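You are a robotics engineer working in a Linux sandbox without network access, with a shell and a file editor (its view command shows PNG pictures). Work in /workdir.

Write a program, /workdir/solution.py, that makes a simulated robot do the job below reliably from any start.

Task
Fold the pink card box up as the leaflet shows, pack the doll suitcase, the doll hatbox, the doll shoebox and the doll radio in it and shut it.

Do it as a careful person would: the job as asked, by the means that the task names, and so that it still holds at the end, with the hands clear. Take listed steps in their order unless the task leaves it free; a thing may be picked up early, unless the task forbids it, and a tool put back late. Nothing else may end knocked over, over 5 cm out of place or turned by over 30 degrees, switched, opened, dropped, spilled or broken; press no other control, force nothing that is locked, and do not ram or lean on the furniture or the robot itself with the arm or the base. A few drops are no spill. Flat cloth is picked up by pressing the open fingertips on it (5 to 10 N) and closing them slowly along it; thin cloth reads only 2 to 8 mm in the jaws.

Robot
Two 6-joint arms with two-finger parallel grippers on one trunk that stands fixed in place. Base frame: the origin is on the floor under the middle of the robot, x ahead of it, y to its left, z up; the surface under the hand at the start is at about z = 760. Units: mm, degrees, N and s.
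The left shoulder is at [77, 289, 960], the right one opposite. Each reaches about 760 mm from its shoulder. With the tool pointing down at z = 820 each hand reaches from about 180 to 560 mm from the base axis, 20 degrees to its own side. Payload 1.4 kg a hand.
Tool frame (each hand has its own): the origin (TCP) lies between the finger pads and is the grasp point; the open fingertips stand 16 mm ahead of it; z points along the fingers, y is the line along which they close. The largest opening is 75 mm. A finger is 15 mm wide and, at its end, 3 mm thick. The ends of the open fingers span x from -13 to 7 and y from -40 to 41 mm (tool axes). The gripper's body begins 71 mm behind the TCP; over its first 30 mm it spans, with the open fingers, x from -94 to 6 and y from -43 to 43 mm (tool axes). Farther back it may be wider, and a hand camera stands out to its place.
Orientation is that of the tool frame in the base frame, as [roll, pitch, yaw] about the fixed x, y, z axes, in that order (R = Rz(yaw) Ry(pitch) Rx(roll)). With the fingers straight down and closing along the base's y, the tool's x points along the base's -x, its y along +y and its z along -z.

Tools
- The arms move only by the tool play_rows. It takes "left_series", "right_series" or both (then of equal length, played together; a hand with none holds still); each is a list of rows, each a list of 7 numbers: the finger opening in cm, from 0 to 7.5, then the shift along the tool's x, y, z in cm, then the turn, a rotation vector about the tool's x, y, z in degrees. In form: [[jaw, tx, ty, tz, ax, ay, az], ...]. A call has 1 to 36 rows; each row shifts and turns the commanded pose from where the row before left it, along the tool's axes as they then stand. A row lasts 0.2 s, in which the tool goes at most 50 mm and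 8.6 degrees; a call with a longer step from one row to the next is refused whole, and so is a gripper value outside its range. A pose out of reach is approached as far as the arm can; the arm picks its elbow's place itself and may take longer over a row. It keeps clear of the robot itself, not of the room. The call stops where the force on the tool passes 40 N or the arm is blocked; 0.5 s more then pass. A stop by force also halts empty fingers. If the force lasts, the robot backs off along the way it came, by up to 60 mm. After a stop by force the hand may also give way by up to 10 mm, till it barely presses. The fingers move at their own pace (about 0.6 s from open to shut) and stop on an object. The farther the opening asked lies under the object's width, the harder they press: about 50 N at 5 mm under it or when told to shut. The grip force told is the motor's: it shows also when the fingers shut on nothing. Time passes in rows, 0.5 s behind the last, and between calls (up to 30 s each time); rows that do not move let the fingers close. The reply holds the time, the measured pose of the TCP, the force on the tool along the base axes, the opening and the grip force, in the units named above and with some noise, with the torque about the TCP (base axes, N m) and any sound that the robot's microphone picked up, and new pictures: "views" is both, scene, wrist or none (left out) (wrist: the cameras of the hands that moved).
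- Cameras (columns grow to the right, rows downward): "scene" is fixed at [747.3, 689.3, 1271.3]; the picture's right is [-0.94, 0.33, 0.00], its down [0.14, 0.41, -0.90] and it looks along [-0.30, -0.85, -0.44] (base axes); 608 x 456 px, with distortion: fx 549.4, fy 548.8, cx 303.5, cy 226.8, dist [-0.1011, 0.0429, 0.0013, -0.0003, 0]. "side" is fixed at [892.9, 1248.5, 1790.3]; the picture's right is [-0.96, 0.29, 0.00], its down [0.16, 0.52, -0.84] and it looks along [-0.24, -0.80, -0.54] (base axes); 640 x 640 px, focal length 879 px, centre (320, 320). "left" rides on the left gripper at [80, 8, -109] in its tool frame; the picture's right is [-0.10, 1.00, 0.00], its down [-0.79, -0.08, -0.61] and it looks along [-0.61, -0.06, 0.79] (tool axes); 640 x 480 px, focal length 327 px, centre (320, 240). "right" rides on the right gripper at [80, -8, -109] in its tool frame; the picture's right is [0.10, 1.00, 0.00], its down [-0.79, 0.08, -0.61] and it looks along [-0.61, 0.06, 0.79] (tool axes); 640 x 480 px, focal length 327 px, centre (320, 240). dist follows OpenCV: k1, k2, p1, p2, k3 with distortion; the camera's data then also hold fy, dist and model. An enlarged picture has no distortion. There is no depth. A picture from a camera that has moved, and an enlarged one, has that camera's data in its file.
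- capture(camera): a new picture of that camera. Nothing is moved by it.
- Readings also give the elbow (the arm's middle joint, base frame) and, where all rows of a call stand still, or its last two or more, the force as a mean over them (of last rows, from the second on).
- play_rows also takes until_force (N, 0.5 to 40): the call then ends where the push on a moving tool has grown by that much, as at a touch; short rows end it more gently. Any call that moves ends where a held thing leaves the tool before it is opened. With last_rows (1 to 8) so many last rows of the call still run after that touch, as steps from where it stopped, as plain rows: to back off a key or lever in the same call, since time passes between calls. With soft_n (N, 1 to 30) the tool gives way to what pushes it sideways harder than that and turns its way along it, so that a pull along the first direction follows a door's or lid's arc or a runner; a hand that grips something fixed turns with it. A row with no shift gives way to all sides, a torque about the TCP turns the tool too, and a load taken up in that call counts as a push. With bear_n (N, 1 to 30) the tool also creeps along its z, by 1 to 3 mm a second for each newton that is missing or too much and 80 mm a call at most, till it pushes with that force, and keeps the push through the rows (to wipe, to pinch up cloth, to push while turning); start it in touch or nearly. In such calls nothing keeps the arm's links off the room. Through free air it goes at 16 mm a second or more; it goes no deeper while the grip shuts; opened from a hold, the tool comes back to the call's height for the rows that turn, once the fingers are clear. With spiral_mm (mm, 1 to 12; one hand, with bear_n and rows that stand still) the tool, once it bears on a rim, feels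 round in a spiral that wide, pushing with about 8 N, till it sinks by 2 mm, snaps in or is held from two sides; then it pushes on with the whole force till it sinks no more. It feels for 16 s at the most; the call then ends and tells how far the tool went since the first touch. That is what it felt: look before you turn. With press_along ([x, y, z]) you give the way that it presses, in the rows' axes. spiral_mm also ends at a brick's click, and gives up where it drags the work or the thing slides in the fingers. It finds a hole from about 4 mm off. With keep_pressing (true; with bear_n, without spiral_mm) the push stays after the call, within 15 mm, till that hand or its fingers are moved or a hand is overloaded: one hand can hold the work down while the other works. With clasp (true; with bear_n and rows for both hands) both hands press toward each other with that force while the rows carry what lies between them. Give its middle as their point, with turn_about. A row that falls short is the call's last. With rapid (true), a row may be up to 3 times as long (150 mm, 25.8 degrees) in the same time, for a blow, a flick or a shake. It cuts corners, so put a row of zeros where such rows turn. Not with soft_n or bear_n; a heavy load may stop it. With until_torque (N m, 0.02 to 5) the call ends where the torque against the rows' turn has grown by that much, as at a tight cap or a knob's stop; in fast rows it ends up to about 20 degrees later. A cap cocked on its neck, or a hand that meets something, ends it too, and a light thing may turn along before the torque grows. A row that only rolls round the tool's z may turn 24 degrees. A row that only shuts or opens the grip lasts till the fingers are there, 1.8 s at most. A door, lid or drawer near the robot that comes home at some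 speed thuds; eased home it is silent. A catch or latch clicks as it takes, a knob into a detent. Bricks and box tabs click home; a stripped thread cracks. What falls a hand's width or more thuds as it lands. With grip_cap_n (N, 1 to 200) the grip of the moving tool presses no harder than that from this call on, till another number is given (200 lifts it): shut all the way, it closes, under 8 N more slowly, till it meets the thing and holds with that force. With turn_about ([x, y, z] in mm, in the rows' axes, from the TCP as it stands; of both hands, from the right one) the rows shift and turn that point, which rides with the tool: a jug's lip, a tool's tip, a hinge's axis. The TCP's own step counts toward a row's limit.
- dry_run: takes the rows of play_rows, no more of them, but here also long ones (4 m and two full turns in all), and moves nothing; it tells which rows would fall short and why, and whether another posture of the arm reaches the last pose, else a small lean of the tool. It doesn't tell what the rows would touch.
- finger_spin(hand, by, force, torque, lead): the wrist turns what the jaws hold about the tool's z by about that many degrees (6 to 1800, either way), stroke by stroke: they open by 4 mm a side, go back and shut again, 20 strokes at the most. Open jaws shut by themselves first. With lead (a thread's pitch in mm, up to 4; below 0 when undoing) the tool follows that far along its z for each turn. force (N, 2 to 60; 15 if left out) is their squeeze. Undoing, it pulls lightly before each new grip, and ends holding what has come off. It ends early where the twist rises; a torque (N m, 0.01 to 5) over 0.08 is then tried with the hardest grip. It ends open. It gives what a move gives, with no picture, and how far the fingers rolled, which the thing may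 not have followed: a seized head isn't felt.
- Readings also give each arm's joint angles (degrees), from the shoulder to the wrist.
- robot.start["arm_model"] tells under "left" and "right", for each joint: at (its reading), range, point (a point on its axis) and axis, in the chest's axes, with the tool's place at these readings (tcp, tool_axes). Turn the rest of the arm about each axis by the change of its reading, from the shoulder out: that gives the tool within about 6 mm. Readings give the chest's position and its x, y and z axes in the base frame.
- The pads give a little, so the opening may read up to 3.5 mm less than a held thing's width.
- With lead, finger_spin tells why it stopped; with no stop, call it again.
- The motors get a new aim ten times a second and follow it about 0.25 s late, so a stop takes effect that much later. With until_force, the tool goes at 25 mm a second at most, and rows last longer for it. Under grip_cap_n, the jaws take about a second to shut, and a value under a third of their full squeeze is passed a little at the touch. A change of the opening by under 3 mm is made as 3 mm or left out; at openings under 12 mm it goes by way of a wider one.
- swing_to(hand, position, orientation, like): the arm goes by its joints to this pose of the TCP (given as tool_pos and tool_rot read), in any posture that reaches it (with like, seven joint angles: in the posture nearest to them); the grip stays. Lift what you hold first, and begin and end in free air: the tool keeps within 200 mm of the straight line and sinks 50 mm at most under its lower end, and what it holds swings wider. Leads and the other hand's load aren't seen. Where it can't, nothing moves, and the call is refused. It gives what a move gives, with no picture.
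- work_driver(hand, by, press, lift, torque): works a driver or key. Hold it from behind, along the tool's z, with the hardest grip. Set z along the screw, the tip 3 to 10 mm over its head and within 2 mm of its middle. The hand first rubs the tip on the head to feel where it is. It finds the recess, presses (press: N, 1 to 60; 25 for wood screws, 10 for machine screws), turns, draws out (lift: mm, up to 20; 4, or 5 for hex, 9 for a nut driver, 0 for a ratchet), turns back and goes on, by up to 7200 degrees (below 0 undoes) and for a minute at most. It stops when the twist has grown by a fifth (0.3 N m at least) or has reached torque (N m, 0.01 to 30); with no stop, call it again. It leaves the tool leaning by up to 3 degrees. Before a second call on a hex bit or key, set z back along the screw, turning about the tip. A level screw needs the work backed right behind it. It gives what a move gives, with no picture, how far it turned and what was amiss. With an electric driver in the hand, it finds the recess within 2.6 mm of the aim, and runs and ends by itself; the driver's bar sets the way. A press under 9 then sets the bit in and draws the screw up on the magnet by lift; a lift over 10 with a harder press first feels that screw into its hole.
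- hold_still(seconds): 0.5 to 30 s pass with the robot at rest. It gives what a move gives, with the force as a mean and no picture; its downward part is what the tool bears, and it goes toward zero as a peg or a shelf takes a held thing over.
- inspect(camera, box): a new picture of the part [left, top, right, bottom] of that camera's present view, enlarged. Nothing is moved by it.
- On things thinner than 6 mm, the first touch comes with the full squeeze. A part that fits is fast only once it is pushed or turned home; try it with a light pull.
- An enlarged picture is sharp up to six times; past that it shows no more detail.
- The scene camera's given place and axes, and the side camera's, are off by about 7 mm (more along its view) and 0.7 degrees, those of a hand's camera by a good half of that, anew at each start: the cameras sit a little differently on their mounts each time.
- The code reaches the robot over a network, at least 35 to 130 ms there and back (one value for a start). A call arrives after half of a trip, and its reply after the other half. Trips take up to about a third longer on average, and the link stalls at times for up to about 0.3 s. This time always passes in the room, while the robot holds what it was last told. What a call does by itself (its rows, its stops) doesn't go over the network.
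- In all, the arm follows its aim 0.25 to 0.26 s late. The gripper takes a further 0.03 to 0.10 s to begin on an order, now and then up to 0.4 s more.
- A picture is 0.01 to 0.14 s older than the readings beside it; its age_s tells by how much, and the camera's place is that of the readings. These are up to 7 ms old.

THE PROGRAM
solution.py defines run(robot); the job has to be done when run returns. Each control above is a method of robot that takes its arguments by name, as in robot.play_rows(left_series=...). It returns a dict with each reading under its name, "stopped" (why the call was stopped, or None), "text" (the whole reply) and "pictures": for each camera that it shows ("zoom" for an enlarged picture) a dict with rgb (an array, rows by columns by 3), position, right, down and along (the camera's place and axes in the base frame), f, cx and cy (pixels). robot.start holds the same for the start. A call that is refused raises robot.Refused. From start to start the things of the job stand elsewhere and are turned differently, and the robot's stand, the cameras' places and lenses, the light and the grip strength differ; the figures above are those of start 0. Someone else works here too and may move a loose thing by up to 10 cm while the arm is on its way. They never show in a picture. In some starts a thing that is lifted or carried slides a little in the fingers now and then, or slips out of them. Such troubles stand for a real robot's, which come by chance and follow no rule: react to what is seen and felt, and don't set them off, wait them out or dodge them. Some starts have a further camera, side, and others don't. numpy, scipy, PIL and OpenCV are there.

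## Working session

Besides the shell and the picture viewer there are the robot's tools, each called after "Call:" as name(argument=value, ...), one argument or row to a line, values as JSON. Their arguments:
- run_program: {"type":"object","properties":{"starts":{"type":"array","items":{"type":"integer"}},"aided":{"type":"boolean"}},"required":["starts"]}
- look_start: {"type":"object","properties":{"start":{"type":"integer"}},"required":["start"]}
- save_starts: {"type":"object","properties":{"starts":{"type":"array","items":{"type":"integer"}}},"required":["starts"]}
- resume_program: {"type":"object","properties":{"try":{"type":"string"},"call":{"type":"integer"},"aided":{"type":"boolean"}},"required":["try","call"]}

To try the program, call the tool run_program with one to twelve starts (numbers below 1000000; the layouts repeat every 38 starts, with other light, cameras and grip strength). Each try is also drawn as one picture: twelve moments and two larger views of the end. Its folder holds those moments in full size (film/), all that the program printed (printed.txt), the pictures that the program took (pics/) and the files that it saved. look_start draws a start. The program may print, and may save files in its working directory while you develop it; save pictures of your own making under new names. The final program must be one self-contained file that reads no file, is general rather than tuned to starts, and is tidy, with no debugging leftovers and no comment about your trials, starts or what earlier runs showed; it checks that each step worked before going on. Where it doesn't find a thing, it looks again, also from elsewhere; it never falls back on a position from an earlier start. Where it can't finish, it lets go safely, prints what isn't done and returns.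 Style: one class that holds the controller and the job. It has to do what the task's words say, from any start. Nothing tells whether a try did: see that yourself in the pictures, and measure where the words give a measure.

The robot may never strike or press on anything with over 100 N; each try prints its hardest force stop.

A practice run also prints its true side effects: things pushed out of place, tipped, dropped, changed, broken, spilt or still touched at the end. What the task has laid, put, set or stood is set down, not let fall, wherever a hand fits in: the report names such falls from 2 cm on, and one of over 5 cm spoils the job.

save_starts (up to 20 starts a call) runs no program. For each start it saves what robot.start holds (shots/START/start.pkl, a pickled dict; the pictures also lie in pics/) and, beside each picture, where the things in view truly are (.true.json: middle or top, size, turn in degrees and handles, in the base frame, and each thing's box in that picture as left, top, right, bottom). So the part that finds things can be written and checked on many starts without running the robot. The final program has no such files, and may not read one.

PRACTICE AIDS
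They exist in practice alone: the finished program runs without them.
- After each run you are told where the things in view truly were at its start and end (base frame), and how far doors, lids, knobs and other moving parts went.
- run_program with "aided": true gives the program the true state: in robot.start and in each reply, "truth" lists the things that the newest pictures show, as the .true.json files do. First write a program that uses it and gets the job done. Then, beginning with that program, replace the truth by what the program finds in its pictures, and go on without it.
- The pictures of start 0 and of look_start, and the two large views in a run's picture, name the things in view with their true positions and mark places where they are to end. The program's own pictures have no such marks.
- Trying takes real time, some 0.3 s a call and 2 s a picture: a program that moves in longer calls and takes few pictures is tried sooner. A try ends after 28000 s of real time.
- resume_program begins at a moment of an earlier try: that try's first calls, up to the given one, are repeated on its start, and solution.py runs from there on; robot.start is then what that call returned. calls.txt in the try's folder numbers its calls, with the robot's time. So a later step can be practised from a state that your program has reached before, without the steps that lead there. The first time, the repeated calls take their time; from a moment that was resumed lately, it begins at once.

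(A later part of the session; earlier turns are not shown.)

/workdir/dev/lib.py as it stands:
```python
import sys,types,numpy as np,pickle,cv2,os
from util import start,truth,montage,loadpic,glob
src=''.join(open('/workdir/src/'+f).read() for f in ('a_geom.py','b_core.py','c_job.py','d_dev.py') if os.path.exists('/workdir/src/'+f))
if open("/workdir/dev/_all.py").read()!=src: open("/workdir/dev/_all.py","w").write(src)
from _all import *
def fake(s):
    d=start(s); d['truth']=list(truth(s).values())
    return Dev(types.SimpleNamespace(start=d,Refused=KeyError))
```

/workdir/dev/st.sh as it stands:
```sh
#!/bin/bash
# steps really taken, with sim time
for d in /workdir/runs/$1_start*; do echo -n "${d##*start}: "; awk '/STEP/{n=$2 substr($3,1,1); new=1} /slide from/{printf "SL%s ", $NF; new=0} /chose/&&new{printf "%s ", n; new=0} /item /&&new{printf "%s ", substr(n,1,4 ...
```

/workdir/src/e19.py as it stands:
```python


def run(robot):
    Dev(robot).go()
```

```bash
cd /workdir/src; sed -n 795,1060p c_job.py
```

```text
    # ------------------------------------------------------------ making room

    def wall_grips(self, shapes):
        """Moves in which a hand takes the box by a wall that stands, and goes with it through these shapes."""
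        return [self.grip(name, shapes, 65) for name in ('sideL', 'sideR', 'front') if self.angle(name) > 70]

    def within_reach(self, poses, moves, count=90):
        """For each hand and pose of the box, roughly how many variants of these moves it can do."""
        found = {hand: np.zeros(len(poses)) for hand in SIDE}
        for move in moves:
            keep, axes = self.random.permutation(len(move.merit))[:8 * count], np.broadcast_to(move.axes, move.places.shape + (3,))
            keys = np.unique(np.linspace(1, len(move.jaws) - 1, 4).round().astype(int))
            for k in keys:
                balls = hand_balls(round(move.jaws[k]))
                centres = move.places[keep, k, None] + balls[:, :3] @ np.swapaxes(axes[keep, k], 1, 2)
                gaps = self.card_gaps(centres, balls[:, 3] + LOOSE[:len(balls)], move.shapes[k], move.skip)
                keep = keep[np.min([gap + 4.5 * (name in move.touch) for name, gap in gaps.items()], 0) > 1.5]
            places, axes = move.places[keep[:count]], axes[keep[:count]]
            for hand in getattr(move, 'hands', SIDE):
                pose, number = np.indices((len(poses), len(places))).reshape(2, -1)
                for k in keys:
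                    turns = about(Z, poses[:, 2])[pose]
                    place, tool = apply(turns, places[number, k]) + np.c_[poses[pose, :2], 0 * pose + TABLE], turns @ axes[number, k]
                    good = inverse(hand, place, tool)[1] > 9
                    for *centre, radius in BULK:
                        good[good] = self.field[cells(place[good] + tool[good] @ centre)] > radius
                    pose, number = pose[good], number[good]
                found[hand] += np.bincount(pose, np.exp(.25 * move.merit[keep[number]]), len(poses))
        return found

    def chances(self, poses, moves):
        """For each pose of the box, a rough chance that the arms can do one of these moves."""
        def chance(*moves, count=90):
            return {hand: found / (found + 1.5) for hand, found in self.within_reach(poses, moves, count).items()}

        def with_help(move):
            helps = [chance(*self.holds(move), count=50)] + [chance(move.sequel) for _ in range(hasattr(move, 'sequel'))]
            both = [able * np.prod([other[OTHER[hand]] for other in helps], 0) for hand, able in chance(move).items()]
            return np.max(both, 0) * self.card_clear(poses, move)

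        if not moves or hasattr(moves[0], 'anywhere'):
            return np.ones(len(poses))
        return np.max([with_help(move) for move in moves] if hasattr(moves[0], 'region') else list(chance(*moves).values()), 0)

    def ways(self, stride, tilt):
        """A lattice of poses of the box, with so many mm between them, and what it costs to slide it to each."""
        points, lifted = card_points(self.shape()), card_points(tilted(self.shape(), tilt))
        middle = (points.max(0) + points.min(0)) / 2 * [1, 1, 0]
        steps = np.stack(np.meshgrid(*[np.arange(-16, 17) * stride] * 2, np.arange(0, 360, stride / 1.8), indexing='ij'), -1)
        poses = (self.x[BOX] + steps).reshape(-1, 3)
        poses[:, :2] += (about(Z, self.x[2]) @ middle - about(Z, poses[:, 2]) @ middle)[:, :2]
        origin = np.ravel_multi_index((16, 16, 0), steps.shape[:3])
        room, near = np.full(len(poses), -1.), np.arange(len(poses))
        hits = (self.room_gaps(in_room(self.x[None, BOX], lifted)) == 0).sum()
        for every in (23, 5, 1):
            near = near[at_poses(lambda places: (self.field[cells(places)] == 0).sum(1), poses[near], lifted[::every]) <= hits]
        room[near] = at_poses(lambda places: (gaps := self.room_gaps(places)).min(1) - (gaps == 0).sum(1), poses[near], lifted)
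        near = near[room[near] >= -hits]
        feet = in_room(poses[near], np.c_[PANELS['base'][3] * .8, np.zeros(4)])
        room[near] = np.minimum(room[near], self.table[cells(feet[..., :2])].min(1))
        grips = sum(self.within_reach(poses[near], self.wall_grips([]), 40).values())
        toll = np.full(len(poses), np.inf)
        toll[near] = (np.maximum(22 - room[near], 0) / 5) ** 3 + 12 / (grips + .01)
        toll, cost = toll.reshape(steps.shape[:3]), np.full(steps.shape[:3], np.inf)
        cost.flat[origin], strides = 0, np.linalg.norm(np.indices((3, 3, 3)) - 1, axis=0)
        for _ in range(45):
            cost = np.minimum(cost, ndimage.grey_erosion(cost, structure=-strides, mode='wrap') + toll)
        return poses, cost

    def make_room(self, groups):
        """Slides the box to a pose in which a step of the first group can be done, and as many later steps as may be.
        Tilted on its front edge, its lid clears low things; where room is short, the lid may come to lie on one."""
        self.unpin()
        covering = (self.field[cells(in_room(self.x[None, BOX], card_points(self.shape())))] == 0).sum() > 5
        usual = 7 if self.angle('front') > 70 else 5 * covering
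        for stride, tilt, lift in ((18., usual, 0), (9., usual, 0), (12., usual, 0), (12., max(usual, 6), 20), (9., max(usual, 4), 20)):
            poses, cost = self.ways(stride, tilt)
            node = self.best_place(groups, poses, cost, lift)
            if node is not None:
                return self.slide(poses[self.way_back(cost, node)], tilt)
        raise Trouble('the box has no place where the arms reach it')

    def best_place(self, groups, poses, cost, lift):
        """The pose of a lattice in which the most steps can be done in a row, if there is one."""
        near = np.nonzero((cost.ravel() < 900) & (cost.ravel() > 0))[0]
        room = at_poses(lambda places: np.minimum(self.room_gaps(places), self.table[cells(places[..., :2])] + 15).min(1),
                        poses[near], np.maximum(card_points(self.shape()), np.where(CARD[:, 2:] > 60, [-999, -999, lift], -999)))
        merit, chance, job = np.minimum(room, 30) / 15 - cost.flat[near] / 60, np.minimum(room / 8, 1), self.supposing()
        for group in groups:
            keep = np.argsort(-merit - 6 * chance)[:1200]
            near, merit, chance = near[keep], merit[keep], chance[keep]
            if chance.max(initial=0) < .05:
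                break
            for rank, row in enumerate(-np.sort([-job.chances(poses[near], step.moves(job)) for step in group], 0)):
                chance = chance * row
                merit = merit + chance + (np.log(chance + 1e-9) if group is groups[0] and rank == 0 else 0)
            job = job.supposing(**{name: angle for step in group for name, angle in step.after.items()})
        best = 0, None
        for _ in range(min(10, len(near))):
            node = near[merit.argmax()]
            best = max(best, (self.supposing(poses[node]).steps_in_reach(groups), node), key=lambda pair: pair[0])
            if best[0] >= min(sum(map(len, groups)), (chance > .3).sum() * 99 + len(groups[0])):
                break
            merit -= 3 * np.exp(-(((poses[near] - poses[node]) / [40, 40, 15]) ** 2).sum(1))
        return best[1]

    def steps_in_reach(self, groups):
        """How many steps can be done in a row where the box stands."""
        job, count = self, 0
        for group in groups:
            able = [job.can(step) for step in group]
            count += sum(able)
            if not all(able):
                break
            job = job.supposing(**{name: angle for step in group for name, angle in step.after.items()})
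        return count

    def can(self, step):
        try:
            return bool(self.choose(step.moves(self)))
        except OutOfReach:
            return False

    @staticmethod
    def way_back(cost, node):
        """The lattice's poses on the cheapest way to one of them."""
        way, moves = [node], np.indices((3, 3, 3)).reshape(3, -1) - 1
        while cost.flat[way[0]] > 0:
            around = np.ravel_multi_index(np.array(np.unravel_index(way[0], cost.shape))[:, None] + moves, cost.shape, mode='wrap')
            way.insert(0, around[np.where(around == way[0], np.inf, cost.flat[around] + np.linalg.norm(moves, axis=0)).argmin()])
        return way[1:]

    def shift_box(self, pose):
        """Takes it that the box has come to a pose, with the items in it."""
        frames = {name: self.item_frame(name) for name in self.items if self.packed(name)}
        self.x[BOX] = pose
        for name, (axes, foot) in frames.items():
            self.put(name, foot, atan2(axes[1, 0], axes[0, 0]))

    def slide(self, poses, tilt):
        """Slides the box through poses on the table, as far as one grip goes at a time."""
        while len(poses):
            (axes, origin), frames = self.box_frame(), self.shape()
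            steps = [(np.eye(3), 0 * Z)] + [(axes.T @ new, (place - origin) @ axes) for new, place in map(self.box_frame, poses)]

            def grips(count):
                shapes = [(step, tilted(frames, tilt)) for step in steps[:count + 1]] + [(steps[count], frames)]
                return self.wall_grips([(swing @ turns, shifts @ swing.T + shift) for (swing, shift), (turns, shifts) in shapes])

            reached = [np.cumprod(self.joints(hand, move.places[:500], move.axes[:500])[1] > 9, 1).sum(1) - 3
                       for move in grips(len(poses)) for hand in SIDE]
            for count in range(np.clip(np.sort(np.ravel(reached))[-15], 1, len(poses)), 0, -1):
                try:
                    hand, move = self.arrange(grips(count))
                    break
                except OutOfReach:
                    continue
            else:
                raise Trouble('no hand can slide the box on')
            self.take(hand, move)
            self.follow(hand, move.places[2:], move.axes[2:], step=8)
            self.shift_box(poses[count - 1])
            poses = poses[count:]
            self.let_go(hand)
            self.doubt(BOX, [8, 8, 3])
            self.look()

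    # ------------------------------------------------------------ the job

    def steps(self):
        """The job, in groups of steps. The steps of a group may be taken in any order, unless one needs another."""
        def task(name, done, moves, action, needs=None, **after):
            return SimpleNamespace(name=name, done=done, moves=moves, action=action, needs=needs, after=after, tries=0, passed=False)

        def fold(name, least, rest, moves, action, title='', **more):
            def done():
                step.passed = self.angle(name) >= (.75 * least if step.passed else least)
                return step.passed or any(map(self.packed, self.items))

            step = task(name + title, done, lambda job: moves(job, step.tries), action, name + ' ajar' if not title else None, **{name: rest}, **more)
            return step

        def ajar(name):
            return fold(name, 4.5, 10, lambda job, tries: job.ajar_moves(name, tries), self.set_ajar, ' ajar')

        def pack(name):
            return task(name, lambda: self.packed(name) and name not in self.fallen, lambda job: job.pack_moves(name),
                        lambda moves, _: (self.rake if moves and hasattr(moves[0], 'way') else self.carry)(moves))

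        sides = [fold(name, 76, 90, lambda job, _, name=name: [job.edge_stroke(name, 176, 32)], self.fold_flat) for name in ('sideL', 'sideR')]
        ears = [fold(name, 78, 90, lambda job, _, name=name: [job.ear_move(name)], self.fold_ear) for name in ('rearL', 'rearR', 'earL', 'earR')]
        roll = task('front wall', lambda: self.clicks > 1 and self.angle('front') > 75, lambda job: [job.tab_move() if job.angle('front') > 80 else job.roll_move()],
                    self.roll_front, 'front ajar', front=90, top=81, inner=99)
        wings = [fold(name, 86, 95, lambda job, _, name=name: [job.edge_stroke(name, 176, 15, 8)], self.fold_flat) for name in ('wingL', 'wingR')]
        flap = fold('flap', 42, 55, lambda job, tries: [job.edge_stroke('flap', 108 + 8 * tries)], self.fold_flat)
        back = task('back wall', lambda: self.angle('back') > (12 if self.angle('lid') < 42 else 73), lambda job: job.back_moves(),
                    self.break_back, back=28, lid=2)
        lid = task('lid', lambda: self.angle('back') + self.angle('lid') > 175,
                   lambda job: [job.press_move() if job.angle('back') + job.angle('lid') > 165 else job.lid_move()],
                   lambda moves, tries: (self.shut_lid if hasattr(moves[0], 'sequel') else self.press_lid)(moves, tries), back=90, lid=90)
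        return [sides + [ajar('sideL'), ajar('sideR')], ears, [ajar('front'), roll],
                wings + [flap, ajar('wingL'), ajar('wingR'), ajar('flap')], [back], [pack(name) for name in ITEMS], [lid]]

    def advance(self, groups):
        """Takes a step of the first group, or moves the box so that one can be taken."""
        for step in 3 * sorted(groups[0], key=lambda step: step.tries):
            if step.tries == 5:
                raise GivenUp(f'the {step.name} did not come right')
            with suppress(OutOfReach):
                self.trace('STEP', step.name)
                self.unsure = list(step.after)
                step.action(step.moves(self), step.tries)
                step.tries += 1
                if step.done():
                    self.failed = {hand: [] for hand in SIDE}
                return
        self.unsure = []
        self.make_room(groups)

    def withdraw(self):
        """Lets go and lifts the hands off the work."""
        hold, self.hold = self.hold, None
        for hand in sorted(SIDE, key=lambda hand: bool(hold) and hand == hold.hand):
            if self.tool(hand)[0][2] < 90 or self.clearance(hand, self.reading(hand), self.opening(hand), skip=('arm',)) < 3:
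                with suppress(Stopped):
                    self.follow(hand, self.stay(hand))
                    place, axes = self.tool(hand)
                    if self.opening(hand) > 2:
                        self.clamp(hand, min(self.opening(hand) + 18, 75))
                    self.follow(hand, [place + 12 * (Z - axes[:, 2]), place + 60 * Z - 25 * axes[:, 2]], step=7)

    def work(self):
        """Takes the steps until all are done. One that has come undone is taken again."""
        def to_do():
            left = [[step for step in group if not step.done()] for group in groups]
            names = [step.name for group in left for step in group]
            return [part for group in left for later in (False, True) if (part := [step for step in group if (step.needs in names) == later])]

        groups, troubles, upset = [], 0, False
        try:
            self.look_around()
            groups = self.steps()
            for _ in range(90):
                try:
                    if upset:
                        self.withdraw()
                        self.look(**{name: self.angle(name) for name in self.unsure})
                        upset = False
                    if not to_do():
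                        break
                    self.advance(to_do())
                except Trouble as trouble:
                    print(trouble)
                    troubles, upset = troubles + (.3 if isinstance(trouble, Moved) else 1), True
                    if troubles > 10:
                        raise GivenUp('too much goes wrong') from trouble
        except (GivenUp, Trouble) as trouble:
            print(trouble)
            self.withdraw()
        with suppress(Trouble):
            self.unpin()
            self.bring({hand: (PARK, 75) for hand in SIDE})
        left = [step.name for group in to_do() for step in group] if groups else ['everything']
        print('not done: ' + ', '.join(left) if left else 'the box is folded, packed and shut')
```

```bash
cd /workdir/src; sed -n 232,276p c_job.py; cat ../dev/off.py
```

```text
            spoke = self.point(hand, tip) - PANELS[move.name][1]
            angle = 90 + atan2(-spoke @ move.out, spoke[2])
            spot = self.point(hand, tip) + (move.length - 14 - np.hypot(spoke @ move.out, spoke[2])) * (cos(angle) * move.out + sin(angle) * Z)
            slant = min(angle + 20, 170)
            self.follow(hand, spot - axes @ tip, axes, forces=max(share * move.squash, 8) * (cos(slant) * Z - sin(slant) * move.out), tip=tip)
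            if angle > 168:
                break

    def fold_flat(self, moves, _):
        """Pushes a panel that is ajar up and over, and lets it come back."""
        hand, move = self.arrange(moves)
        force, tip = TORQUE / move.length, move.tips[6]
        self.follow(hand, move.places[1] - [0 * Z, Z], move.axes[1], forces=[0 * Z, -Z], tip=tip, step=6)
        inward = force * np.interp(move.angles, [15, 45, 80, 135], [2.1, 1.8, 1.1, 1])
        upward = force * np.interp(move.angles, [0, 15, 40, 90, 135], [0, .45, .4, 0, -1.3])
        forces, rest = np.outer(upward, Z) - np.outer(inward, move.out), self.angle(move.name)
        if rest > 30:
            forces *= np.clip((move.angles - rest) / (.6 * rest + 30), .1, 1)[:, None]
        if move.squash:
            self.follow(hand, move.places[2:11], jaws=move.jaws[2:11], forces=forces[:9], tip=tip, step=3)
            with suppress(Stopped):
                self.squash(hand, move)
        else:
            self.follow(hand, move.places[2:6], jaws=move.jaws[2:6], forces=forces[:4], tip=tip, step=3)
            self.lead(hand, move.places[6:], .7 * forces[4:], tip, move.jaws[6:])
        clear = move.places[8] + move.back * move.out
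        self.follow(hand, [*move.places[:7:-1], clear, clear + 30 * Z], move.axes[1], tip=tip, step=7)
        self.look(**{move.name: 90 if move.squash else 55})

    def lead(self, hand, places, forces, tip, jaws=None, offset=0):
        """Leads the tool through places against a load that is only roughly known. Gives the offset that it took."""
        axes = self.tool(hand, self.goal[hand])[1]
        for k, (place, force) in enumerate(zip(places, forces)):
            for _ in range(3):
                self.follow(hand, place + offset, jaws=None if jaws is None else jaws[k], forces=force, tip=tip, step=3)
                miss = place + axes @ tip - self.point(hand, tip)
                self.trace('miss', miss)
                offset = offset + .8 * np.clip(miss, -10, 10)
                if np.linalg.norm(miss) < (3 if k == len(places) - 1 else 8):
                    break
        return offset

    def grip(self, name, shapes, slant=55, opening=36, pivot=False, count=2500, **more):
        """A move in which the fingers come over a wall's edge, take it by its faces and go with it through these shapes.
        With pivot, the wall may do some of its turning between the pads."""
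"""offline dry run: ideal robot, no physics"""
from lib import *
import _all,sys,time,inspect,traceback
class Ideal:
    Refused=KeyError
    def __init__(s,st):
        s.start=st; s.q={h:np.array(st[h+'_joint angles'])[[0,1,3,4,5,6]] for h in SIDE}; s.w={h:75. for h in SIDE}; s.n=0; s.t=0; s.held={h:0 for h in SIDE}
    def dry_run(s,**k): return {"text":"every row is in reach"}
    def play_rows(s,left_series=None,right_series=None,**k):
        r={'stopped':None,'text':''}; s.n+=1; s.t+=.6+.2*len(left_series or right_series)
        for h,rows in (('left',left_series),('right',right_series)):
            for row in rows or []:
                if row[0]*10>s.held[h]: s.held[h]=0
                s.w[h]=max(row[0]*10,s.held[h])
            s.q[h]=s.c.pending.get(h,s.c.goal[h])
            r[h+'_joint angles']=np.insert(s.q[h],2,0); r[h+'_grip_width']=s.w[h]; r[h+'_contact_force']=[0,0,0]
        return r
class Off(BoxJob):
    verbose=True
    def __init__(c,s):
        d=start(s); r=Ideal(d); super().__init__(r); r.c=c; c.s=s; c.log=[]
        t=truth(s)['pink card box']; c.x[BOX]=[*t['centre'][:2],t['yaw']]
        h,c.table,c.items=pickle.load(open(f'/workdir/dev/real/{s}.pkl' if os.path.exists(f'/workdir/dev/real/{s}.pkl') else f'/workdir/dev/maps/{s}.pkl','rb')); c.field=distance_field(h); c.h=h; c.home=np.mean([p[:2] for p in c.items.values()],0)
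        c.t0=time.time()
    def say(c,*a):
        c.log.append(' '.join(map(str,a)))
        if c.verbose: print(*a,flush=True)
    def trace(c,*a):
        if a[0]=='STEP': c.step=a[1]
    def look_around(c):
        for h in SIDE: c.goal[h]=PARK; c.aim[h]=forward(h,PARK); c.robot.q[h]=PARK
        c.reply=c.robot.play_rows(left_series=[[7.5,0,0,0,0,0,0]])
    def look(c,**e):
        c.x[CREASES]=c.angles(**e); c.robot.t+=1
        if e: c.say(f'  {c.step}', 'ok', c.last, f't={c.robot.t:.0f} real {time.time()-c.t0:.0f}')
        if 'inner' in e: c.clicks=2; c.x[CREASES]=c.angles(front=90,top=81,inner=99)
    def update(c,*a): return 1,[]
    def snapshots(c): return []
    def lid_seen(c): return 84 if inspect.stack()[1].function=='shut_lid' else 64
    def choose(c,moves):
        r=super().choose(moves); c.last=r[0]; return r
    def spot(c,*a,**k): return True
    pending={}
    def play(c,hand,goals,*a):
        c.pending={hand:np.reshape(goals,(-1,6))[-1]}; super().play(hand,goals,*a); c.pending={}
    def clamp(c,hand,jaw,force=200):
        f=inspect.stack()[1].frame.f_locals
        if jaw==0 and hasattr(f.get('move'),'width'): c.robot.held[hand]=f['move'].width
        return super().clamp(hand,jaw,force)
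    def rake(c,moves):
        m=moves[0]; p=c.items[m.item].copy(); super().rake(moves); c.items[m.item]=p+np.r_[m.way,0]; c.say('  rake ok',m.item,c.last)
    def carry(c,moves):
        super().carry(moves); c.say('  carried',moves[0].item,c.last, f't={c.robot.t:.0f} real {time.time()-c.t0:.0f}')
    def slide(c,poses,tilt):
        c.say("  slide from",c.x[BOX],"to",poses[-1],"tilt",tilt,'in',len(poses),f'real {time.time()-c.t0:.0f}'); super().slide(poses,tilt)
    def advance(c,groups):
        try: super().advance(groups)
        except Trouble as e: c.say('  TROUBLE',[s.name for s in groups[0]],e); c.nt=getattr(c,'nt',0)+1
        if getattr(c,'nt',0)>2: raise GivenUp('too many troubles')
def setang(c,**k): c.x[CREASES]=c.angles(**k)
def why(c):
    """print why variants fail"""
    def options(hand, move, count):
        r=BoxJob.options(c,hand,move,count)
        q,room=c.joints(hand,move.places,move.axes); ok=np.nonzero(room.min(1)>5)[0][:60]
        print('  opt',hand,len(r[0]),'reach',(room.min(1)>5).sum(),'/',len(room), 'best',r[2][:1])
        if len(r[0])<12 and len(ok):
            for k,(jaw,shape) in enumerate(zip(move.jaws,move.shapes)):
                g=c.gaps(hand,q[ok,k],jaw,shape,skip=('arm',*move.skip))
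                bad={n:(round(float(v.max()),1),round(float((v>(-3 if n in move.touch else 1.5)).mean()),2)) for n,v in g.items() if (v>(-3 if n in move.touch else 1.5)).mean()<.5}
                if bad: print('     key',k,bad)
        elif len(ok)==0: print('     room per key',room.max(0).round(0))
        return r
    c.options=options
def draw(c,extra=()):
    im=cv2.applyColorMap(np.uint8(np.clip(c.h/330,0,1)*255),cv2.COLORMAP_TURBO)[...,::-1].copy(); im[c.table>0]=90; im[:36,73:247]//=2
    im=cv2.resize(im,None,fx=3,fy=3,interpolation=cv2.INTER_NEAREST)
    px=lambda p:np.int32(((p[...,:2]-CORNER[:2])/CELL*3+1)[...,::-1])
    for pose,col in [(c.x[BOX],(255,150,170)),*[(e,(0,255,0)) for e in extra]]:
        fr=c.shape()
        for k,n in enumerate(NAMES):
            o=PANELS[n][3]@fr[0][k][:,:2].T+fr[1][k]; cv2.polylines(im,[px(in_room(np.array([pose]),o)[0])],True,col,1)
    for n,p in c.items.items(): cv2.polylines(im,[px(item_points(n,p))],True,(255,255,0),1)
    for h in SIDE: cv2.circle(im,px(arm_foot(h)).tolist(),5,(255,0,0),-1)
    im=im[570:0:-1,780:90:-1].copy(); cv2.putText(im,str(c.s),(2,22),0,.8,(255,255,255)); return im
def real(run,s,call):
    '''an ideal robot in the state that a real run had'''
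    f=glob.glob(f'/workdir/runs/{run}*_start{s}')[0]; c=Off(s%38)
    c.__dict__.update(pickle.load(open(f'{f}/at{call:03d}.pkl','rb'))); c.__dict__.update(pickle.load(open(f'{f}/room.pkl','rb'))); c.h=np.float32(c.heights); c.field=distance_field(c.h)
    c.robot.q=dict(c.goal); c.robot.w=dict(c.jaw); c.look_around=lambda:None
    c.reply=c.robot.play_rows(left_series=[[c.jaw['left']/10,0,0,0,0,0,0]]); return c
def whyway(c):
    def bring(ends,margin=10):
        try: return BoxJob.bring(c,ends,margin)
        except Trouble:
            for h,(q,j) in ends.items():
                for tag,qq,jj in (('start',c.reading(h),c.jaw[h]),('end',q,j)):
                    g=c.gaps(h,qq,max(j,c.jaw[h])); print('   way',h,tag,qq.round(),{k:round(float(v)) for k,v in g.items() if v<15})
            raise
    c.bring=bring
if __name__=='__main__':
    for s in map(int,sys.argv[1:]):
        c=Off(s); print('== layout',s,c.x[BOX],flush=True)
        try: c.work()
        except Exception: print(traceback.format_exc()[-1200:])
        pickle.dump((c.x,c.items,c.log),open(f'/tmp/off{s}.pkl','wb'))
```

```bash
cd /workdir/src; sed -n 1,300p b_core.py
```

```text
# The estimate: the box's x, y and yaw; its creases; for each arm the joint offsets, the camera's mount and the
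# foot's place; each fixed camera's error; and the play of the joints in the newest picture.
BOX, CREASES = np.arange(3), np.arange(3, 18)
ARM = {'left': np.arange(18, 35), 'right': np.arange(35, 52)}
FIXED = {'scene': np.arange(52, 58), 'side': np.arange(58, 64)}
PLAY = np.arange(64, 70)
PARK = np.array([-10, -22, 92, 75, 90, 0.])
PLAY_SPREAD = np.array([.12, .06, .06, .1, .1, .1])


class GivenUp(Exception):
    """The job can't be finished."""


class Trouble(Exception):
    """A step can't be done."""


class OutOfReach(Trouble):
    """A step can't be done where the box stands."""


class Stopped(Trouble):
    """A move was stopped on its way."""


class Moved(Trouble):
    """A thing isn't where a step was planned for."""


class BoxJob:
    def __init__(self, robot):
        self.robot, self.reply = robot, robot.start
        self.random = np.random.default_rng(0)
        self.x = np.zeros(70)
        spread = np.r_[15, 15, 2, [.2] * 15, ([2] * 6 + [4, 4, 9] + [.5] * 3 + [5, 5, 3, .2, .2]) * 2,
                       [7, 7, 12, .7, .7, .7] * 2, PLAY_SPREAD]
        self.P = np.diag(spread ** 2)
        self.aim = {hand: forward(hand, self.reading(hand)) for hand in SIDE}
        self.goal = {hand: self.reading(hand) for hand in SIDE}
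        self.jaw = {hand: 75.0 for hand in SIDE}
        self.drag = {hand: np.array([.25, .55, .5, .38, .38, .35]) for hand in SIDE}
        self.force = {hand: np.zeros(3) for hand in SIDE}
        self.failed, self.unsure, self.bent = {hand: [] for hand in SIDE}, [], set()
        self.field, self.table, self.hold = distance_field(np.where(AFAR > 310, 300, 0)), None, None
        self.items, self.white, self.fixed, self.fallen, self.clicks = {}, {}, {}, set(), 0

    # ------------------------------------------------------------ where things are

    def reading(self, hand):
        return np.array(self.reply[hand + '_joint angles'], float)[[0, 1, 3, 4, 5, 6]]

    def opening(self, hand):
        return float(self.reply[hand + '_grip_width'])

    def angle(self, name):
        return self.x[CREASES[NUMBER[name]]]

    def angles(self, **changes):
        angles = self.x[CREASES]
        for name, angle in changes.items():
            angles[NUMBER[name]] = angle
        return angles

    def shape(self, anchor='base', **changes):
        """The panels' frames after these changes of the creases, if one panel stays where it is."""
        (turns, shifts), (old_turns, old_shifts) = panel_frames(self.angles(**changes)), panel_frames(self.angles())
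        k = NUMBER[anchor]
        back = old_turns[k] @ turns[k].T
        return back @ turns, (shifts - shifts[k]) @ back.T + old_shifts[k]

    def supposing(self, pose=None, **creases):
        """A stand-in for planning, in which the box has another pose or shape."""
        job = copy(self)
        job.x, job.P, job.items, job.hold = self.x.copy(), self.P.copy(), dict(self.items), None
        job.x[CREASES] = self.angles(**creases)
        job.shift_box(self.x[BOX] if pose is None else pose)
        return job

    def box_frame(self, x=None):
        x = self.x if x is None else x
        return about(Z, x[2]), np.array([x[0], x[1], TABLE])

    def arm_frame(self, hand, x=None):
        """Turn and shift from the frame in which an arm's joints are reckoned to the box frame."""
        x = self.x if x is None else x
        axes, origin = self.box_frame(x)
        error = x[ARM[hand]]
        tilt = turn([*error[15:], 0])
        return axes.T @ tilt, axes.T @ (arm_foot(hand) - tilt @ arm_foot(hand) + error[12:15] - origin)

    def tool(self, hand, q=None, x=None):
        """The tool's true place and axes in the box frame, at these joint readings."""
        x = self.x if x is None else x
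        axes, shift = self.arm_frame(hand, x)
        place, tool = forward(hand, (self.reading(hand) if q is None else q) + x[ARM[hand][:6]])
        return place @ axes.T + shift, axes @ tool

    def point(self, hand, tip):
        """Where a point of the tool is, in the box frame."""
        place, axes = self.tool(hand)
        return place + axes @ tip

    def joints(self, hand, place, tool):
        """The joint readings that put the tool at poses of the box frame, and the room left in reach."""
        axes, shift = self.arm_frame(hand)
        q, room = inverse(hand, (place - shift) @ axes, axes.T @ tool)
        q = q - self.x[ARM[hand][:6]]
        return q, np.minimum(room, joint_room(q))

    def mount(self, hand, x):
        axes, place = MOUNT[hand]
        return axes @ turn(x[ARM[hand][9:12]]), place + axes @ x[ARM[hand][6:9]]

    def camera(self, picture, x):
        """A picture's camera in the box frame."""
        name = picture['name']
        if name in SIDE:
            place, tool = self.tool(name, picture['joints'][name] + x[PLAY], x)
            axes, offset = self.mount(name, x)
            return tool @ axes, place + tool @ offset
        (axes, place), (box, origin) = picture['told'], self.box_frame(x)
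        return box.T @ axes @ turn(x[FIXED[name][3:]]), box.T @ (place + axes @ x[FIXED[name][:3]] - origin)

    def arm_balls(self, hand, q, opening):
        """Centres (box frame) and radii of the balls that outline an arm."""
        axes, shift = self.arm_frame(hand)
        place, tool, points, directions = chain(hand, q + self.x[ARM[hand][:6]])
        balls, (links, radii) = hand_balls(round(opening)), link_balls(points, directions, SIDE[hand])
        centres = np.concatenate([place[..., None, :] + balls[:, :3] @ np.swapaxes(tool, -1, -2), links], -2)
        return centres @ axes.T + shift, np.r_[balls[:, 3], radii]

    # ------------------------------------------------------------ seeing

    def shoot(self, name, box=None):
        if box is None:
            return self.develop(name, self.robot.capture(camera=name)['pictures'][name])
        return self.develop(name, self.robot.inspect(camera=name, box=[int(v) for v in box])['pictures']['zoom'])

    def develop(self, name, picture):
        image = cv2.GaussianBlur(picture['rgb'].astype(np.float32), (0, 0), .6)
        if name not in self.white:
            self.white[name] = white_of(image)
        return dict(picture, name=name, image=np.float32(image / self.white[name]), told=told_camera(picture),
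                    joints={hand: self.reading(hand) for hand in SIDE},
                    openings={hand: self.opening(hand) for hand in SIDE})

    def arm_mask(self, picture, x):
        """The pixels that the arms may cover."""
        axes, eye = self.camera(picture, x)
        mask = np.zeros(picture['rgb'].shape[:2], np.uint8)
        for hand in SIDE:
            q, opening = picture['joints'][hand], picture['openings'][hand]
            place, tool = self.tool(hand, q, x)
            own = hand == picture['name']
            for side in (1, -1):
                seen = (finger_points(side, opening) @ tool.T + place - eye) @ axes
                for piece in np.concatenate([seen[:-1], seen[1:]], 1):
                    if piece[:, 2].min() > 10:
                        cv2.fillConvexPoly(mask, cv2.convexHull(np.int32(project(picture, piece))), 1)
            centres, radii = self.arm_balls(hand, q, opening)
            for centre, radius in zip((centres - eye) @ axes, radii):
                if radius > 0 and centre[2] > 2 * radius and not (own and radius > 15):
                    cv2.circle(mask, np.int32(project(picture, centre)).tolist(),
                               int(1.3 * radius * picture['f'] / centre[2]), 1, -1)
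        return cv2.dilate(mask, np.ones((9, 9), np.uint8))

    def view(self, picture):
        """A picture with its camera in the base frame, the pixels that the arms leave free and those of the card."""
        (axes, eye), (box, origin) = self.camera(picture, self.x), self.box_frame()
        view = SimpleNamespace(picture=picture, image=picture['image'], axes=box @ axes, eye=origin + box @ eye,
                               free=self.arm_mask(picture, self.x) == 0)
        return varied(view, card=grown(silhouette(view, card_points(self.shape()) @ box.T + origin, CARD[:, 0]), 3))

    def card_cover(self, views, pose, angles):
        return cover(views, in_room(np.array([pose]), card_points(panel_frames(angles)))[0], CARD[:, 0])

    def find_box(self, pictures):
        """Finds the box anywhere on the table. Gives its likeliest pose, the likeliest that is turned the other
        way round, and the area of card that bears them out."""
        views = [self.view(picture) for picture in pictures]
        masks = [card_colour(view.image) for view in views]
        votes = ndimage.gaussian_filter(matches(views, masks) ** 2, 12)
        spot, angles = GROUND[np.unravel_index(votes.argmax(), votes.shape)], self.angles()
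        views = [weighed(view, 2 * mask - 1, spot, 4) for view, mask in zip(views, masks)]
        starts = [np.r_[(spot - about(Z, yaw) @ card_points(self.shape()).mean(0))[:2], yaw] for yaw in range(0, 360, 30)]
        fits = [climb(lambda pose: self.card_cover(views, pose, angles), start, [24, 24, 12], 1) for start in starts]
        fits = sorted((climb(lambda pose: self.card_cover(views, pose, angles), pose, [6, 6, 3], 2) for _, pose in fits),
                      key=lambda fit: -fit[0])
        area, best = fits[0]
        return [best] + [pose for _, pose in fits if cos(pose[2] - best[2]) < 0][:1], area

    def settle(self, poses, pictures):
        """Studies pictures with the box near each of some poses in turn, and keeps the estimate that fits them best,
        if it fits several of each hand's."""
        trials = []
        for job in map(self.supposing, poses):
            job.forget(BOX, [15, 15, 2])
            order = sorted(pictures, key=lambda picture: (picture['name'] in FIXED, job.card_shown(picture)), reverse=True)
            scores = [job.study(picture, 3) for picture in order]
            scores = [score or job.study(picture, 3) for score, picture in zip(scores, order)]
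            trials.append((sum(scores), job, [picture['name'] for score, picture in zip(scores, order) if score > 60]))
        self.trace('settle', [(round(a), j.x[BOX], ''.join(n[0] for n in names)) for a, j, names in trials])
        _, job, fitted = max(trials, key=lambda trial: trial[0])
        if min(map(fitted.count, SIDE)) < 3:
            return False
        self.x, self.P = job.x, job.P
        return True

    def find_items(self, names, pictures):
        """Finds items by their colours and sizes, and tells whether all are there. Things that lie together are preferred."""
        views, scores = [self.view(picture) for picture in pictures], {}
        for name in names:
            votes = matches(views, [grown(tint(view.image, ITEMS[name][1], view.card), 3, -3) > 0 for view in views])
            scores[name] = ndimage.gaussian_filter(votes, 2) - 2 * ndimage.gaussian_filter(votes, 9)
        company = sum(grown(score.clip(0), 28) for score in scores.values())
        company *= self.table is None or self.field[..., 5] > 0
        spots = {name: GROUND[np.unravel_index((score * company).argmax(), score.shape)] for name, score in scores.items()}
        return all([self.fit_item(name, views, np.r_[spot[:2], 0, 4]) for name, spot in spots.items()])

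    def screened(self, view, place):
        """The pixels of a view that show panels nearer than a place of the base frame."""
        (turns, shifts), (axes, origin) = self.shape(), self.box_frame()
        sides = ((((np.array([view.eye, place]) - origin) @ axes)[:, None] - shifts) * turns[:, :, 2]).sum(-1)
        nearer = (sides.prod(0) < 0)[CARD[:, 0].astype(int)]
        return silhouette(view, in_room(self.x[None, BOX], card_points((turns, shifts))[nearer])[0], CARD[nearer, 0])

    def fit_item(self, name, views, pose, reach=45):
        """Fits an item to its colour and to the edges of its top near a pose, and tells whether it is there."""
        middle, shown = np.r_[pose[:2], TABLE + pose[3] + 9], []
        around = middle + reach * np.array([[cos(a), sin(a), z] for a in range(0, 360, 30) for z in (-.3, .3)])
        for view in views:
            strength = grown(tint(view.image, ITEMS[name][1], view.card) * silhouette(view, around, 0 * around[:, 0]), -1, 1)
            coloured = strength > .55 * grown(strength, -1).max()
            blobs = cv2.findContours(np.uint8(grown(coloured, 6)), cv2.RETR_EXTERNAL, cv2.CHAIN_APPROX_SIMPLE)[0]
            if blobs:
                coloured &= cv2.fillPoly(0 * np.uint8(coloured), [max(blobs, key=cv2.contourArea)], 1) > 0
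                filled = cv2.fillConvexPoly(0 * np.uint8(coloured), cv2.convexHull(np.int32(np.argwhere(coloured)[:, ::-1])), 1)
                view = varied(view, free=view.free & ~self.screened(view, middle))
                light = np.log(view.image + 25)
                edges = np.minimum(np.linalg.norm(grown(light, 1) - grown(light, -1), axis=2), .2) * view.free
                edges = cv2.GaussianBlur(edges, (0, 0), view.picture['f'] / np.linalg.norm(view.eye - middle))
                shown.append(varied(weighed(view, 1.4 * filled - .4, middle, 1), edges=edges))
        if max((view.weights.clip(0).sum() for view in shown), default=0) < 400:
            return False

        def score(place):
            points = item_points(name, np.r_[place, pose[3]])
            return cover(shown, points, 0 * points[:, 0]) - 3 * np.linalg.norm(place[:2] - pose[:2]) - 150 * abs(sin(place[2] - pose[2])) + \
                sum(5000 * sample(view.edges, project(view.picture, (points[None, 1::2] - view.eye) @ view.axes)).mean() for view in shown)

        start = max((np.r_[pose[:2] + step, 0] for step in product(np.arange(25 - reach, reach - 24, 10), repeat=2)), key=score)
        _, place = max((climb(score, start + yaw * Z, [8, 8, 16], 3) for yaw in pose[2] + np.arange(-45, 91, 45)), key=lambda fit: fit[0])
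        self.items[name] = np.r_[place[:2], pose[2] + (name != 'hatbox') * ((place[2] - pose[2] + 90) % 180 - 90), pose[3]]
        return True

    def find_wires(self, pictures):
        """The cells of the ground where many of some enlarged pictures show a thin bright line on an even ground."""
        count = np.zeros((*GROUND.shape[:2], 2))
        for view in map(self.view, pictures):
            light, free = np.log(cv2.GaussianBlur(view.image.mean(2), (0, 0), .7) + 25), view.free & (grown(view.card, 4) == 0)
            ridges, ground = cv2.GaussianBlur(light - grown(light, -3, 3), (0, 0), 1), grown(light, -3, 6, -3)
            lines = free & (ridges > .02 + 1.5 * np.median(ridges)) & (grown(ground, 6) - grown(ground, -6) < .11)
            count += lookup(view, np.dstack([free, free * grown(lines, 7)]), GROUND + 4 * Z)
        return (count[..., 1] > .35 * count[..., 0] + 1) & (GROUND[..., 0] > BEAM[1, 0])

    def map_room(self, pictures, wires):
        """Finds the bare table top around the flat blank, and how high the things on it may reach."""
        views, blank = [self.view(picture) for picture in pictures], in_room(self.x[None, BOX], card_points(self.shape()))[0]
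        layers, marks = [], []
        for view in views:
            light = np.log(cv2.GaussianBlur(view.image, (0, 0), .8) + 25)
            card = grown(view.card * card_colour(view.image), 4)
            busy = (np.linalg.norm(grown(light, 1) - grown(light, -1), axis=2) > .13) | (np.ptp(light, axis=2) > .22)
            layers.append(np.dstack([view.free, view.free * grown(busy & view.free & (card == 0), 9, -9, 2)]))
            grey = light.mean(2)
            seen, mark = np.moveaxis(lookup(view, np.dstack([view.free, grown(grey, 2) - grown(grey, -2)]), GROUND + 2 * Z), -1, 0)
            marks.append(np.ma.array(mark - np.percentile(mark[seen > .99], 30), mask=seen <= .99))
        heights, solid = 0, True
        for z in range(0, 280, 10):
            count = cv2.GaussianBlur(sum(lookup(view, layer, GROUND + z * Z) for view, layer in zip(views, layers)), (0, 0), 1)
            solid = solid & (count[..., 1] > .7 * count[..., 0] - .3)
            heights = np.where(solid, 1.1 * z + 22, heights)
        card = np.zeros(heights.shape)
        card[cells(blank[:, :2])] = 1
        card = grown(card, 4, -4)
        heights = np.maximum(grown(heights * (card == 0), 4, -4) * grown(heights > 0, 4, -6, 2), 12 * grown(wires, 4)) * (card == 0)
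        items = np.min([np.linalg.norm(GROUND[..., :2] - pose[:2], axis=-1) for pose in self.items.values()], 0)
        self.heights = np.min([heights, 12 + 4 * np.maximum(items - 80, 0), np.where(AFAR > 310, 330, 70)], 0)
        self.field = distance_field(self.heights)
        edges = np.ma.median(np.ma.array(marks), 0).filled(1)
        marked = (grown(ndimage.gaussian_filter(edges, .7) > .02, -1, 1) > 0) | (edges > .07)
        patches = ndimage.label(grown(~marked & (grown(card, 3) == 0), -2, 2))[0]
        beside = in_room(self.x[None, BOX], np.array([(x, y, 0) for x in (-180, 180) for y in range(-40, 260, 10)], float))[0]
        bare = np.isin(patches, patches[cells(beside[:, :2])]) & (patches > 0)
        self.table = inside((bare | (grown(card, 5) > 0)) & (heights == 0))

    def edge_marks(self, picture, x, reach, mask):
```

```bash
cd /workdir/dev; wc -l /tmp/rg.txt; ./st.sh 081 2>/dev/null | grep -A14 -E "start(58|54)" | cut -c1-260 | head -50; ls ../runs/081_start58/at* | tail -5; ls ../runs/081_start54/at* | tail -4
```

```text
60 /tmp/rg.txt
../runs/081_start58/at827.pkl
../runs/081_start58/at831.pkl
../runs/081_start58/at835.pkl
../runs/081_start58/at839.pkl
../runs/081_start58/at843.pkl
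../runs/081_start54/at811.pkl
../runs/081_start54/at839.pkl
../runs/081_start54/at857.pkl
../runs/081_start54/at886.pkl
```

```bash
cd /workdir/dev; cat v1.py; cat st.sh; cat ../src/d_dev.py | sed -n 1,134p | cut -c1-220
```

```text
from off import *
ims=[]
for a in sys.argv[2:]:
    s,call=map(int,a.split(':')); c=real(sys.argv[1],s,call); ims.append(draw(c))
montage(ims,2,'/workdir/m1.png')
#!/bin/bash
# steps really taken, with sim time
for d in /workdir/runs/$1_start*; do echo -n "${d##*start}: "; awk '/STEP/{n=$2 substr($3,1,1); new=1} /slide from/{printf "SL%s ", $NF; new=0} /chose/&&new{printf "%s ", n; new=0} /item /&&new{printf "%s ", substr(n,1,4); new=0} /TROUBLE/{printf "!%s_%s_%s ", $3,$4,$5} match($0,/t=[0-9]+/){t=substr($0,RSTART+2,RLENGTH-2)+0; if(int(t/400)>k){k=int(t/400); printf "[%d] ", t}}' $d/log.txt | tr ' ' '\n' | uniq -c | awk '{printf "%s%s ", $2, ($1>1? "*" $1 : "")}'; echo; done


import pickle, time, os, inspect, traceback
np.set_printoptions(precision=1, suppress=True, linewidth=220)
TRUE = {'front': 'front wall', 'top': 'wall top', 'inner': 'inner wall', 'back': 'back wall', 'lid': 'lid', 'flap': 'lid flap',
        'sideR': 'right side', 'sideL': 'left side', 'earR': 'right front ear', 'earL': 'left front ear',
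        'rearR': 'right back ear', 'rearL': 'left back ear', 'wingR': 'right lid wing', 'wingL': 'left lid wing'}
T0 = time.time()


def slim(p):
    return {k: (cv2.imencode('.png', v)[1] if k == 'rgb' else v) for k, v in p.items() if k != 'image'}


class Spy:
    def __init__(self, robot, job):
        self.robot, self.job, self.start, self.Refused = robot, job, robot.start, robot.Refused

    def __getattr__(self, name):
        def call(**k):
            r = getattr(self.robot, name)(**k); j = self.job
            j.calls += 1
            if name != 'dry_run': j.take_truth(r)
            if name == 'play_rows':
                ex = [l for l in r['text'].split('\n') if l and not l.startswith(('t:', 'left_', 'right_', 'chest', 'stops so far')) and 'joints allow' not in l]
                if ex: j.say('   !!', j.calls, [e[:130] for e in ex], loud=False)
            return r
        return call


class Dev(BoxJob):
    record, quiet = True, True

    def __init__(self, robot):
        self.tr, self.calls, self.looks, self.shown = {}, 0, 0, {}
        super().__init__(Spy(robot, self))
        self.take_truth(robot.start)

    def say(self, *a, loud=False):
        with open('log.txt', 'a') as f: print(*a, file=f)
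        if loud or not self.quiet: print(*a)

    def trace(self, *a):
        self.say('     ', *a)

    def take_truth(self, reply):
        self.fresh = {t['name'].replace('pink card box', '').strip(): t for t in reply.get('truth', [])}
        self.tr.update(self.fresh)

    def ta(self):
        out = []
        for n, m in TRUE.items():
            if m in self.tr and abs(self.tr[m]['now'] - self.shown.get(n, 0)) > .9:
                self.shown[n] = self.tr[m]['now']; out.append(f"{n}={self.shown[n]:.0f}")
        if '' in self.tr and abs(self.tb() - self.shown.get('box', 0)).max() > 1.5:
            self.shown['box'] = self.tb(); out.append(f'box {self.tb()}')
        return ' '.join(out)

    def tb(self):
        t = self.tr['']; return np.array([*t['centre'][:2], t['yaw']])

    def true_angles(self):
        return np.array([self.tr[TRUE[n]]['now'] if TRUE.get(n) in self.tr else self.angle(n) for n in NAMES])

    def status(self, hand, tag='', tip=(0, 0, 15)):
        p, R = self.tool(hand); g, G = self.tool(hand, self.goal[hand])
        F = self.box_frame()[0].T @ np.array(self.reply[hand + '_contact_force'])
        self.say(f'{self.calls:3d} {tag} tip', p + R @ tip, 'err', p + R @ tip - g - G @ tip, 'F', F, 'w', self.opening(hand), self.ta(), f"t={self.reply['t']:.0f}/{time.time() - T0:.0f}")

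    def follow(self, hand, places, axes=None, jaws=None, forces=0., tip=(0, 0, 15), step=4):
        who = inspect.stack()[1].function
        try: super().follow(hand, places, axes, jaws, forces, tip, step)
        finally: self.status(hand, hand[0] + ' ' + who, tip)

    def choose(self, moves):
        t = time.time(); r = super().choose(moves); h, m, q, hold = r
        if inspect.stack()[1].function != 'can':
            self.say('   chose', h, 'q', q[1], f'lean {acos(-m.axes[1][2, 2]):.0f}', 'at', m.places[1], 'hold', hold and (hold.places[1], round(acos(-hold.axes[1][2, 2]))), f'{time.time() - t:.0f}s')
        return r

    def update(self, pictures, names, others):
        self.looks += 1
        if self.record:
            pickle.dump(dict(x=self.x, P=self.P, names=names, others=others, items=self.items, clicks=self.clicks, bent=self.bent, pics=[slim(p) for p in pictures], true=self.true_angles(), tb=self.tb() if '' in self.tr 
                             who=[f.function for f in inspect.stack()[2:4]], calls=self.calls), open(f'look{self.looks:03d}.pkl', 'wb'))
        if not hasattr(self, 'tb0') and '' in self.tr: self.tb0 = self.x[BOX] - self.tb()
        quality, doubtful = super().update(pictures, names, others)
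        wrong = [f'{n}:{a:.0f}/{b:.0f}' for n, a, b in zip(NAMES, self.angles(), self.true_angles()) if abs(a - b) > 4 or n in names]
        self.say(f'   look {self.looks} n{len(pictures)} q{100 * quality:.0f}', doubtful or '', 'off', (self.x[BOX] - self.tb() - self.tb0 + 180) % 360 - 180 if '' in self.tr else self.x[BOX], *wrong, self.ta())
        return quality, doubtful

    def fit_item(self, name, views, pose, reach=45):
        ok = super().fit_item(name, views, pose, reach); t = self.tr.get('doll ' + name)
        if t and name in self.items and self.table is not None:
            self.say('   item', name, ok, self.items[name], 'off', self.items[name][:2] - t['centre'][:2], round((self.items[name][2] - t['yaw'] + 90) % 180 - 90), 'z', t['centre'][2], 'tilt', t.get('tilt'))
            if self.record and len(views) == 1: pickle.dump(dict(x=self.x, P=self.P, pics=[slim(views[0].picture)], white=self.white, name=name, pose=pose, t=t, items=self.items), open(f'spot{self.calls:03d}.pkl', 'wb'))
        return ok

    def settle(self, poses, pictures):
        if self.record:
            pickle.dump(dict(x=self.x, P=self.P, poses=poses, white=self.white, tb=self.tb() if '' in self.tr else None), open('survey.pkl', 'wb'))
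            for k, p in enumerate(pictures): pickle.dump(slim(p), open(f'sv{k:02d}.pkl', 'wb'))
        ok = super().settle(poses, pictures)
        if '' in self.tr: self.say('   settled off', ok, (self.x[BOX] - self.tb() + 180) % 360 - 180)
        return ok

    def slide(self, poses, tilt):
        self.say('   slide from', self.x[BOX], 'to', poses[-1], 'tilt', tilt, 'in', len(poses)); super().slide(poses, tilt)

    def advance(self, groups):
        self.save(f'at{self.calls:03d}.pkl')
        if self.reply['t'] > 2900: raise GivenUp('DEV TIME')
        self.say(f'ADVANCE call {self.calls}', [s.name for s in groups[0]])
        try: super().advance(groups)
        except Trouble as e: self.say('TROUBLE', e); raise

    def save(self, name):
        if not self.record: return
        keep = {k: getattr(self, k) for k in ('x', 'P', 'aim', 'goal', 'jaw', 'items', 'calls', 'tr', 'force', 'hold', 'tb0', 'white', 'clicks', 'looks', 'fallen', 'bent', 'home') if hasattr(self, k)}
        pickle.dump(keep, open(name, 'wb'))
        if not os.path.exists('room.pkl'):
            pickle.dump(dict(heights=np.float16(self.heights), table=np.float32(self.table), fixed={n: slim(p) | dict(rgb=np.zeros(p['rgb'].shape[:2] + (0,))) for n, p in self.fixed.items()}), open('room.pkl', 'wb'))

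    def vantage(self, names, pictures):
        self.say('   vantage', names); return super().vantage(names, pictures)

    def load(self, folder, call):
        self.__dict__.update(pickle.load(open(f'{folder}/at{call:03d}.pkl', 'rb'))); self.__dict__.update(pickle.load(open(f'{folder}/room.pkl', 'rb')))
        self.field = distance_field(np.float32(self.heights)); self.take_truth(self.reply); self.look_around = lambda: None

    def go(self):
        try: self.work()
        except Exception: print(traceback.format_exc()[-900:])
        print(f"t={self.reply['t']:.0f} real {time.time() - T0:.0f} cpu {time.process_time():.0f}")
```

```bash
cd /workdir/dev; ./st.sh 081 | grep -E "^(58|54|57|87)" | cut -c1-700; (cd ../src; ./mk.sh e19.py; cat mk.sh); python v1.py 081 58:843 54:886 87:242 59:175; grep -n "slide from" ../runs/081_start58/log.txt ../runs/081_start54/log.txt | cut -c1-200
```

```text
54: sideLa sideL sideRa sideR [402] rearL rearR earL earR rearR SL15 rearL*2 SL13 fronta [816] SL15 frontw wingLa wingL flapa flap SL11 wingRa [1204] SL3 wingR 
57: sideLa sideRa sideLa [401] sideL SL4 sideR rearL rearR earL earR fronta [808] SL8 frontw SL5 wingLa wingRa SL21 wingL [1210] wingR flapa flap SL14 SL1 backw suitcase !left_arm_was suitcase [1609] hatbox shoebox radio !radio_has_moved radio !radio_has_moved radio !radio_has_moved radio*2 lid*2 [2013] lid*3 
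58: sideLa sideL sideRa [408] sideR rearR earL earR SL9 rearL fronta frontw !left_arm_would SL18 !left_arm_would SL10 !left_arm_would SL10 [880] wingRa wingR flapa flap !left_arm_would SL4 wingLa wingL [1200] flap !box_has_no*7 
87: sideLa sideL SL8 [417] SL1*2 sideRa !box_has_no SL1*2 sideR rearL rearR earL [814] rearL rearR rearL rearR rearL rearR rearL rearR 
#!/bin/bash
cd /workdir/src; cat a_geom.py b_core.py $( [ -f c_job.py ] && echo c_job.py ) d_dev.py "$@" > /workdir/solution.py; python -c "import ast;ast.parse(open('/workdir/solution.py').read())"
../runs/081_start58/log.txt:126:   slide from [ 489.1 -176.4  244.1] to [ 394.4 -177.7  544.1] tilt 0 in 9
../runs/081_start58/log.txt:210:   slide from [ 393.9 -182.2  544.3] to [ 463.  -331.4  714.3] tilt 7 in 18
../runs/081_start58/log.txt:225:   slide from [ 393.8 -182.3  544.3] to [ 620.5 -178.   804.3] tilt 7 in 10
../runs/081_start58/log.txt:240:   slide from [ 393.9 -182.2  544.3] to [ 620.6 -214.   804.3] tilt 7 in 10
../runs/081_start58/log.txt:319:   slide from [ 622.2 -209.   805.2] to [ 583.  -264.6 1125.2] tilt 7 in 4
../runs/081_start54/log.txt:159:   slide from [ 492.9 -209.6  259.8] to [ 469.7 -261.6  349.8] tilt 0 in 15
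../runs/081_start54/log.txt:194:   slide from [ 470.6 -265.3  349. ] to [ 533.7 -148.6  609. ] tilt 0 in 13
../runs/081_start54/log.txt:218:   slide from [ 534.2 -151.6  609. ] to [ 471.4 -251.   709. ] tilt 0 in 15
../runs/081_start54/log.txt:334:   slide from [ 474.4 -259.5  707.6] to [ 635.6 -183.9  817.6] tilt 7 in 11
../runs/081_start54/log.txt:364:   slide from [ 642.7 -185.7  817. ] to [ 626.5 -238.  1147. ] tilt 7 in 3
```

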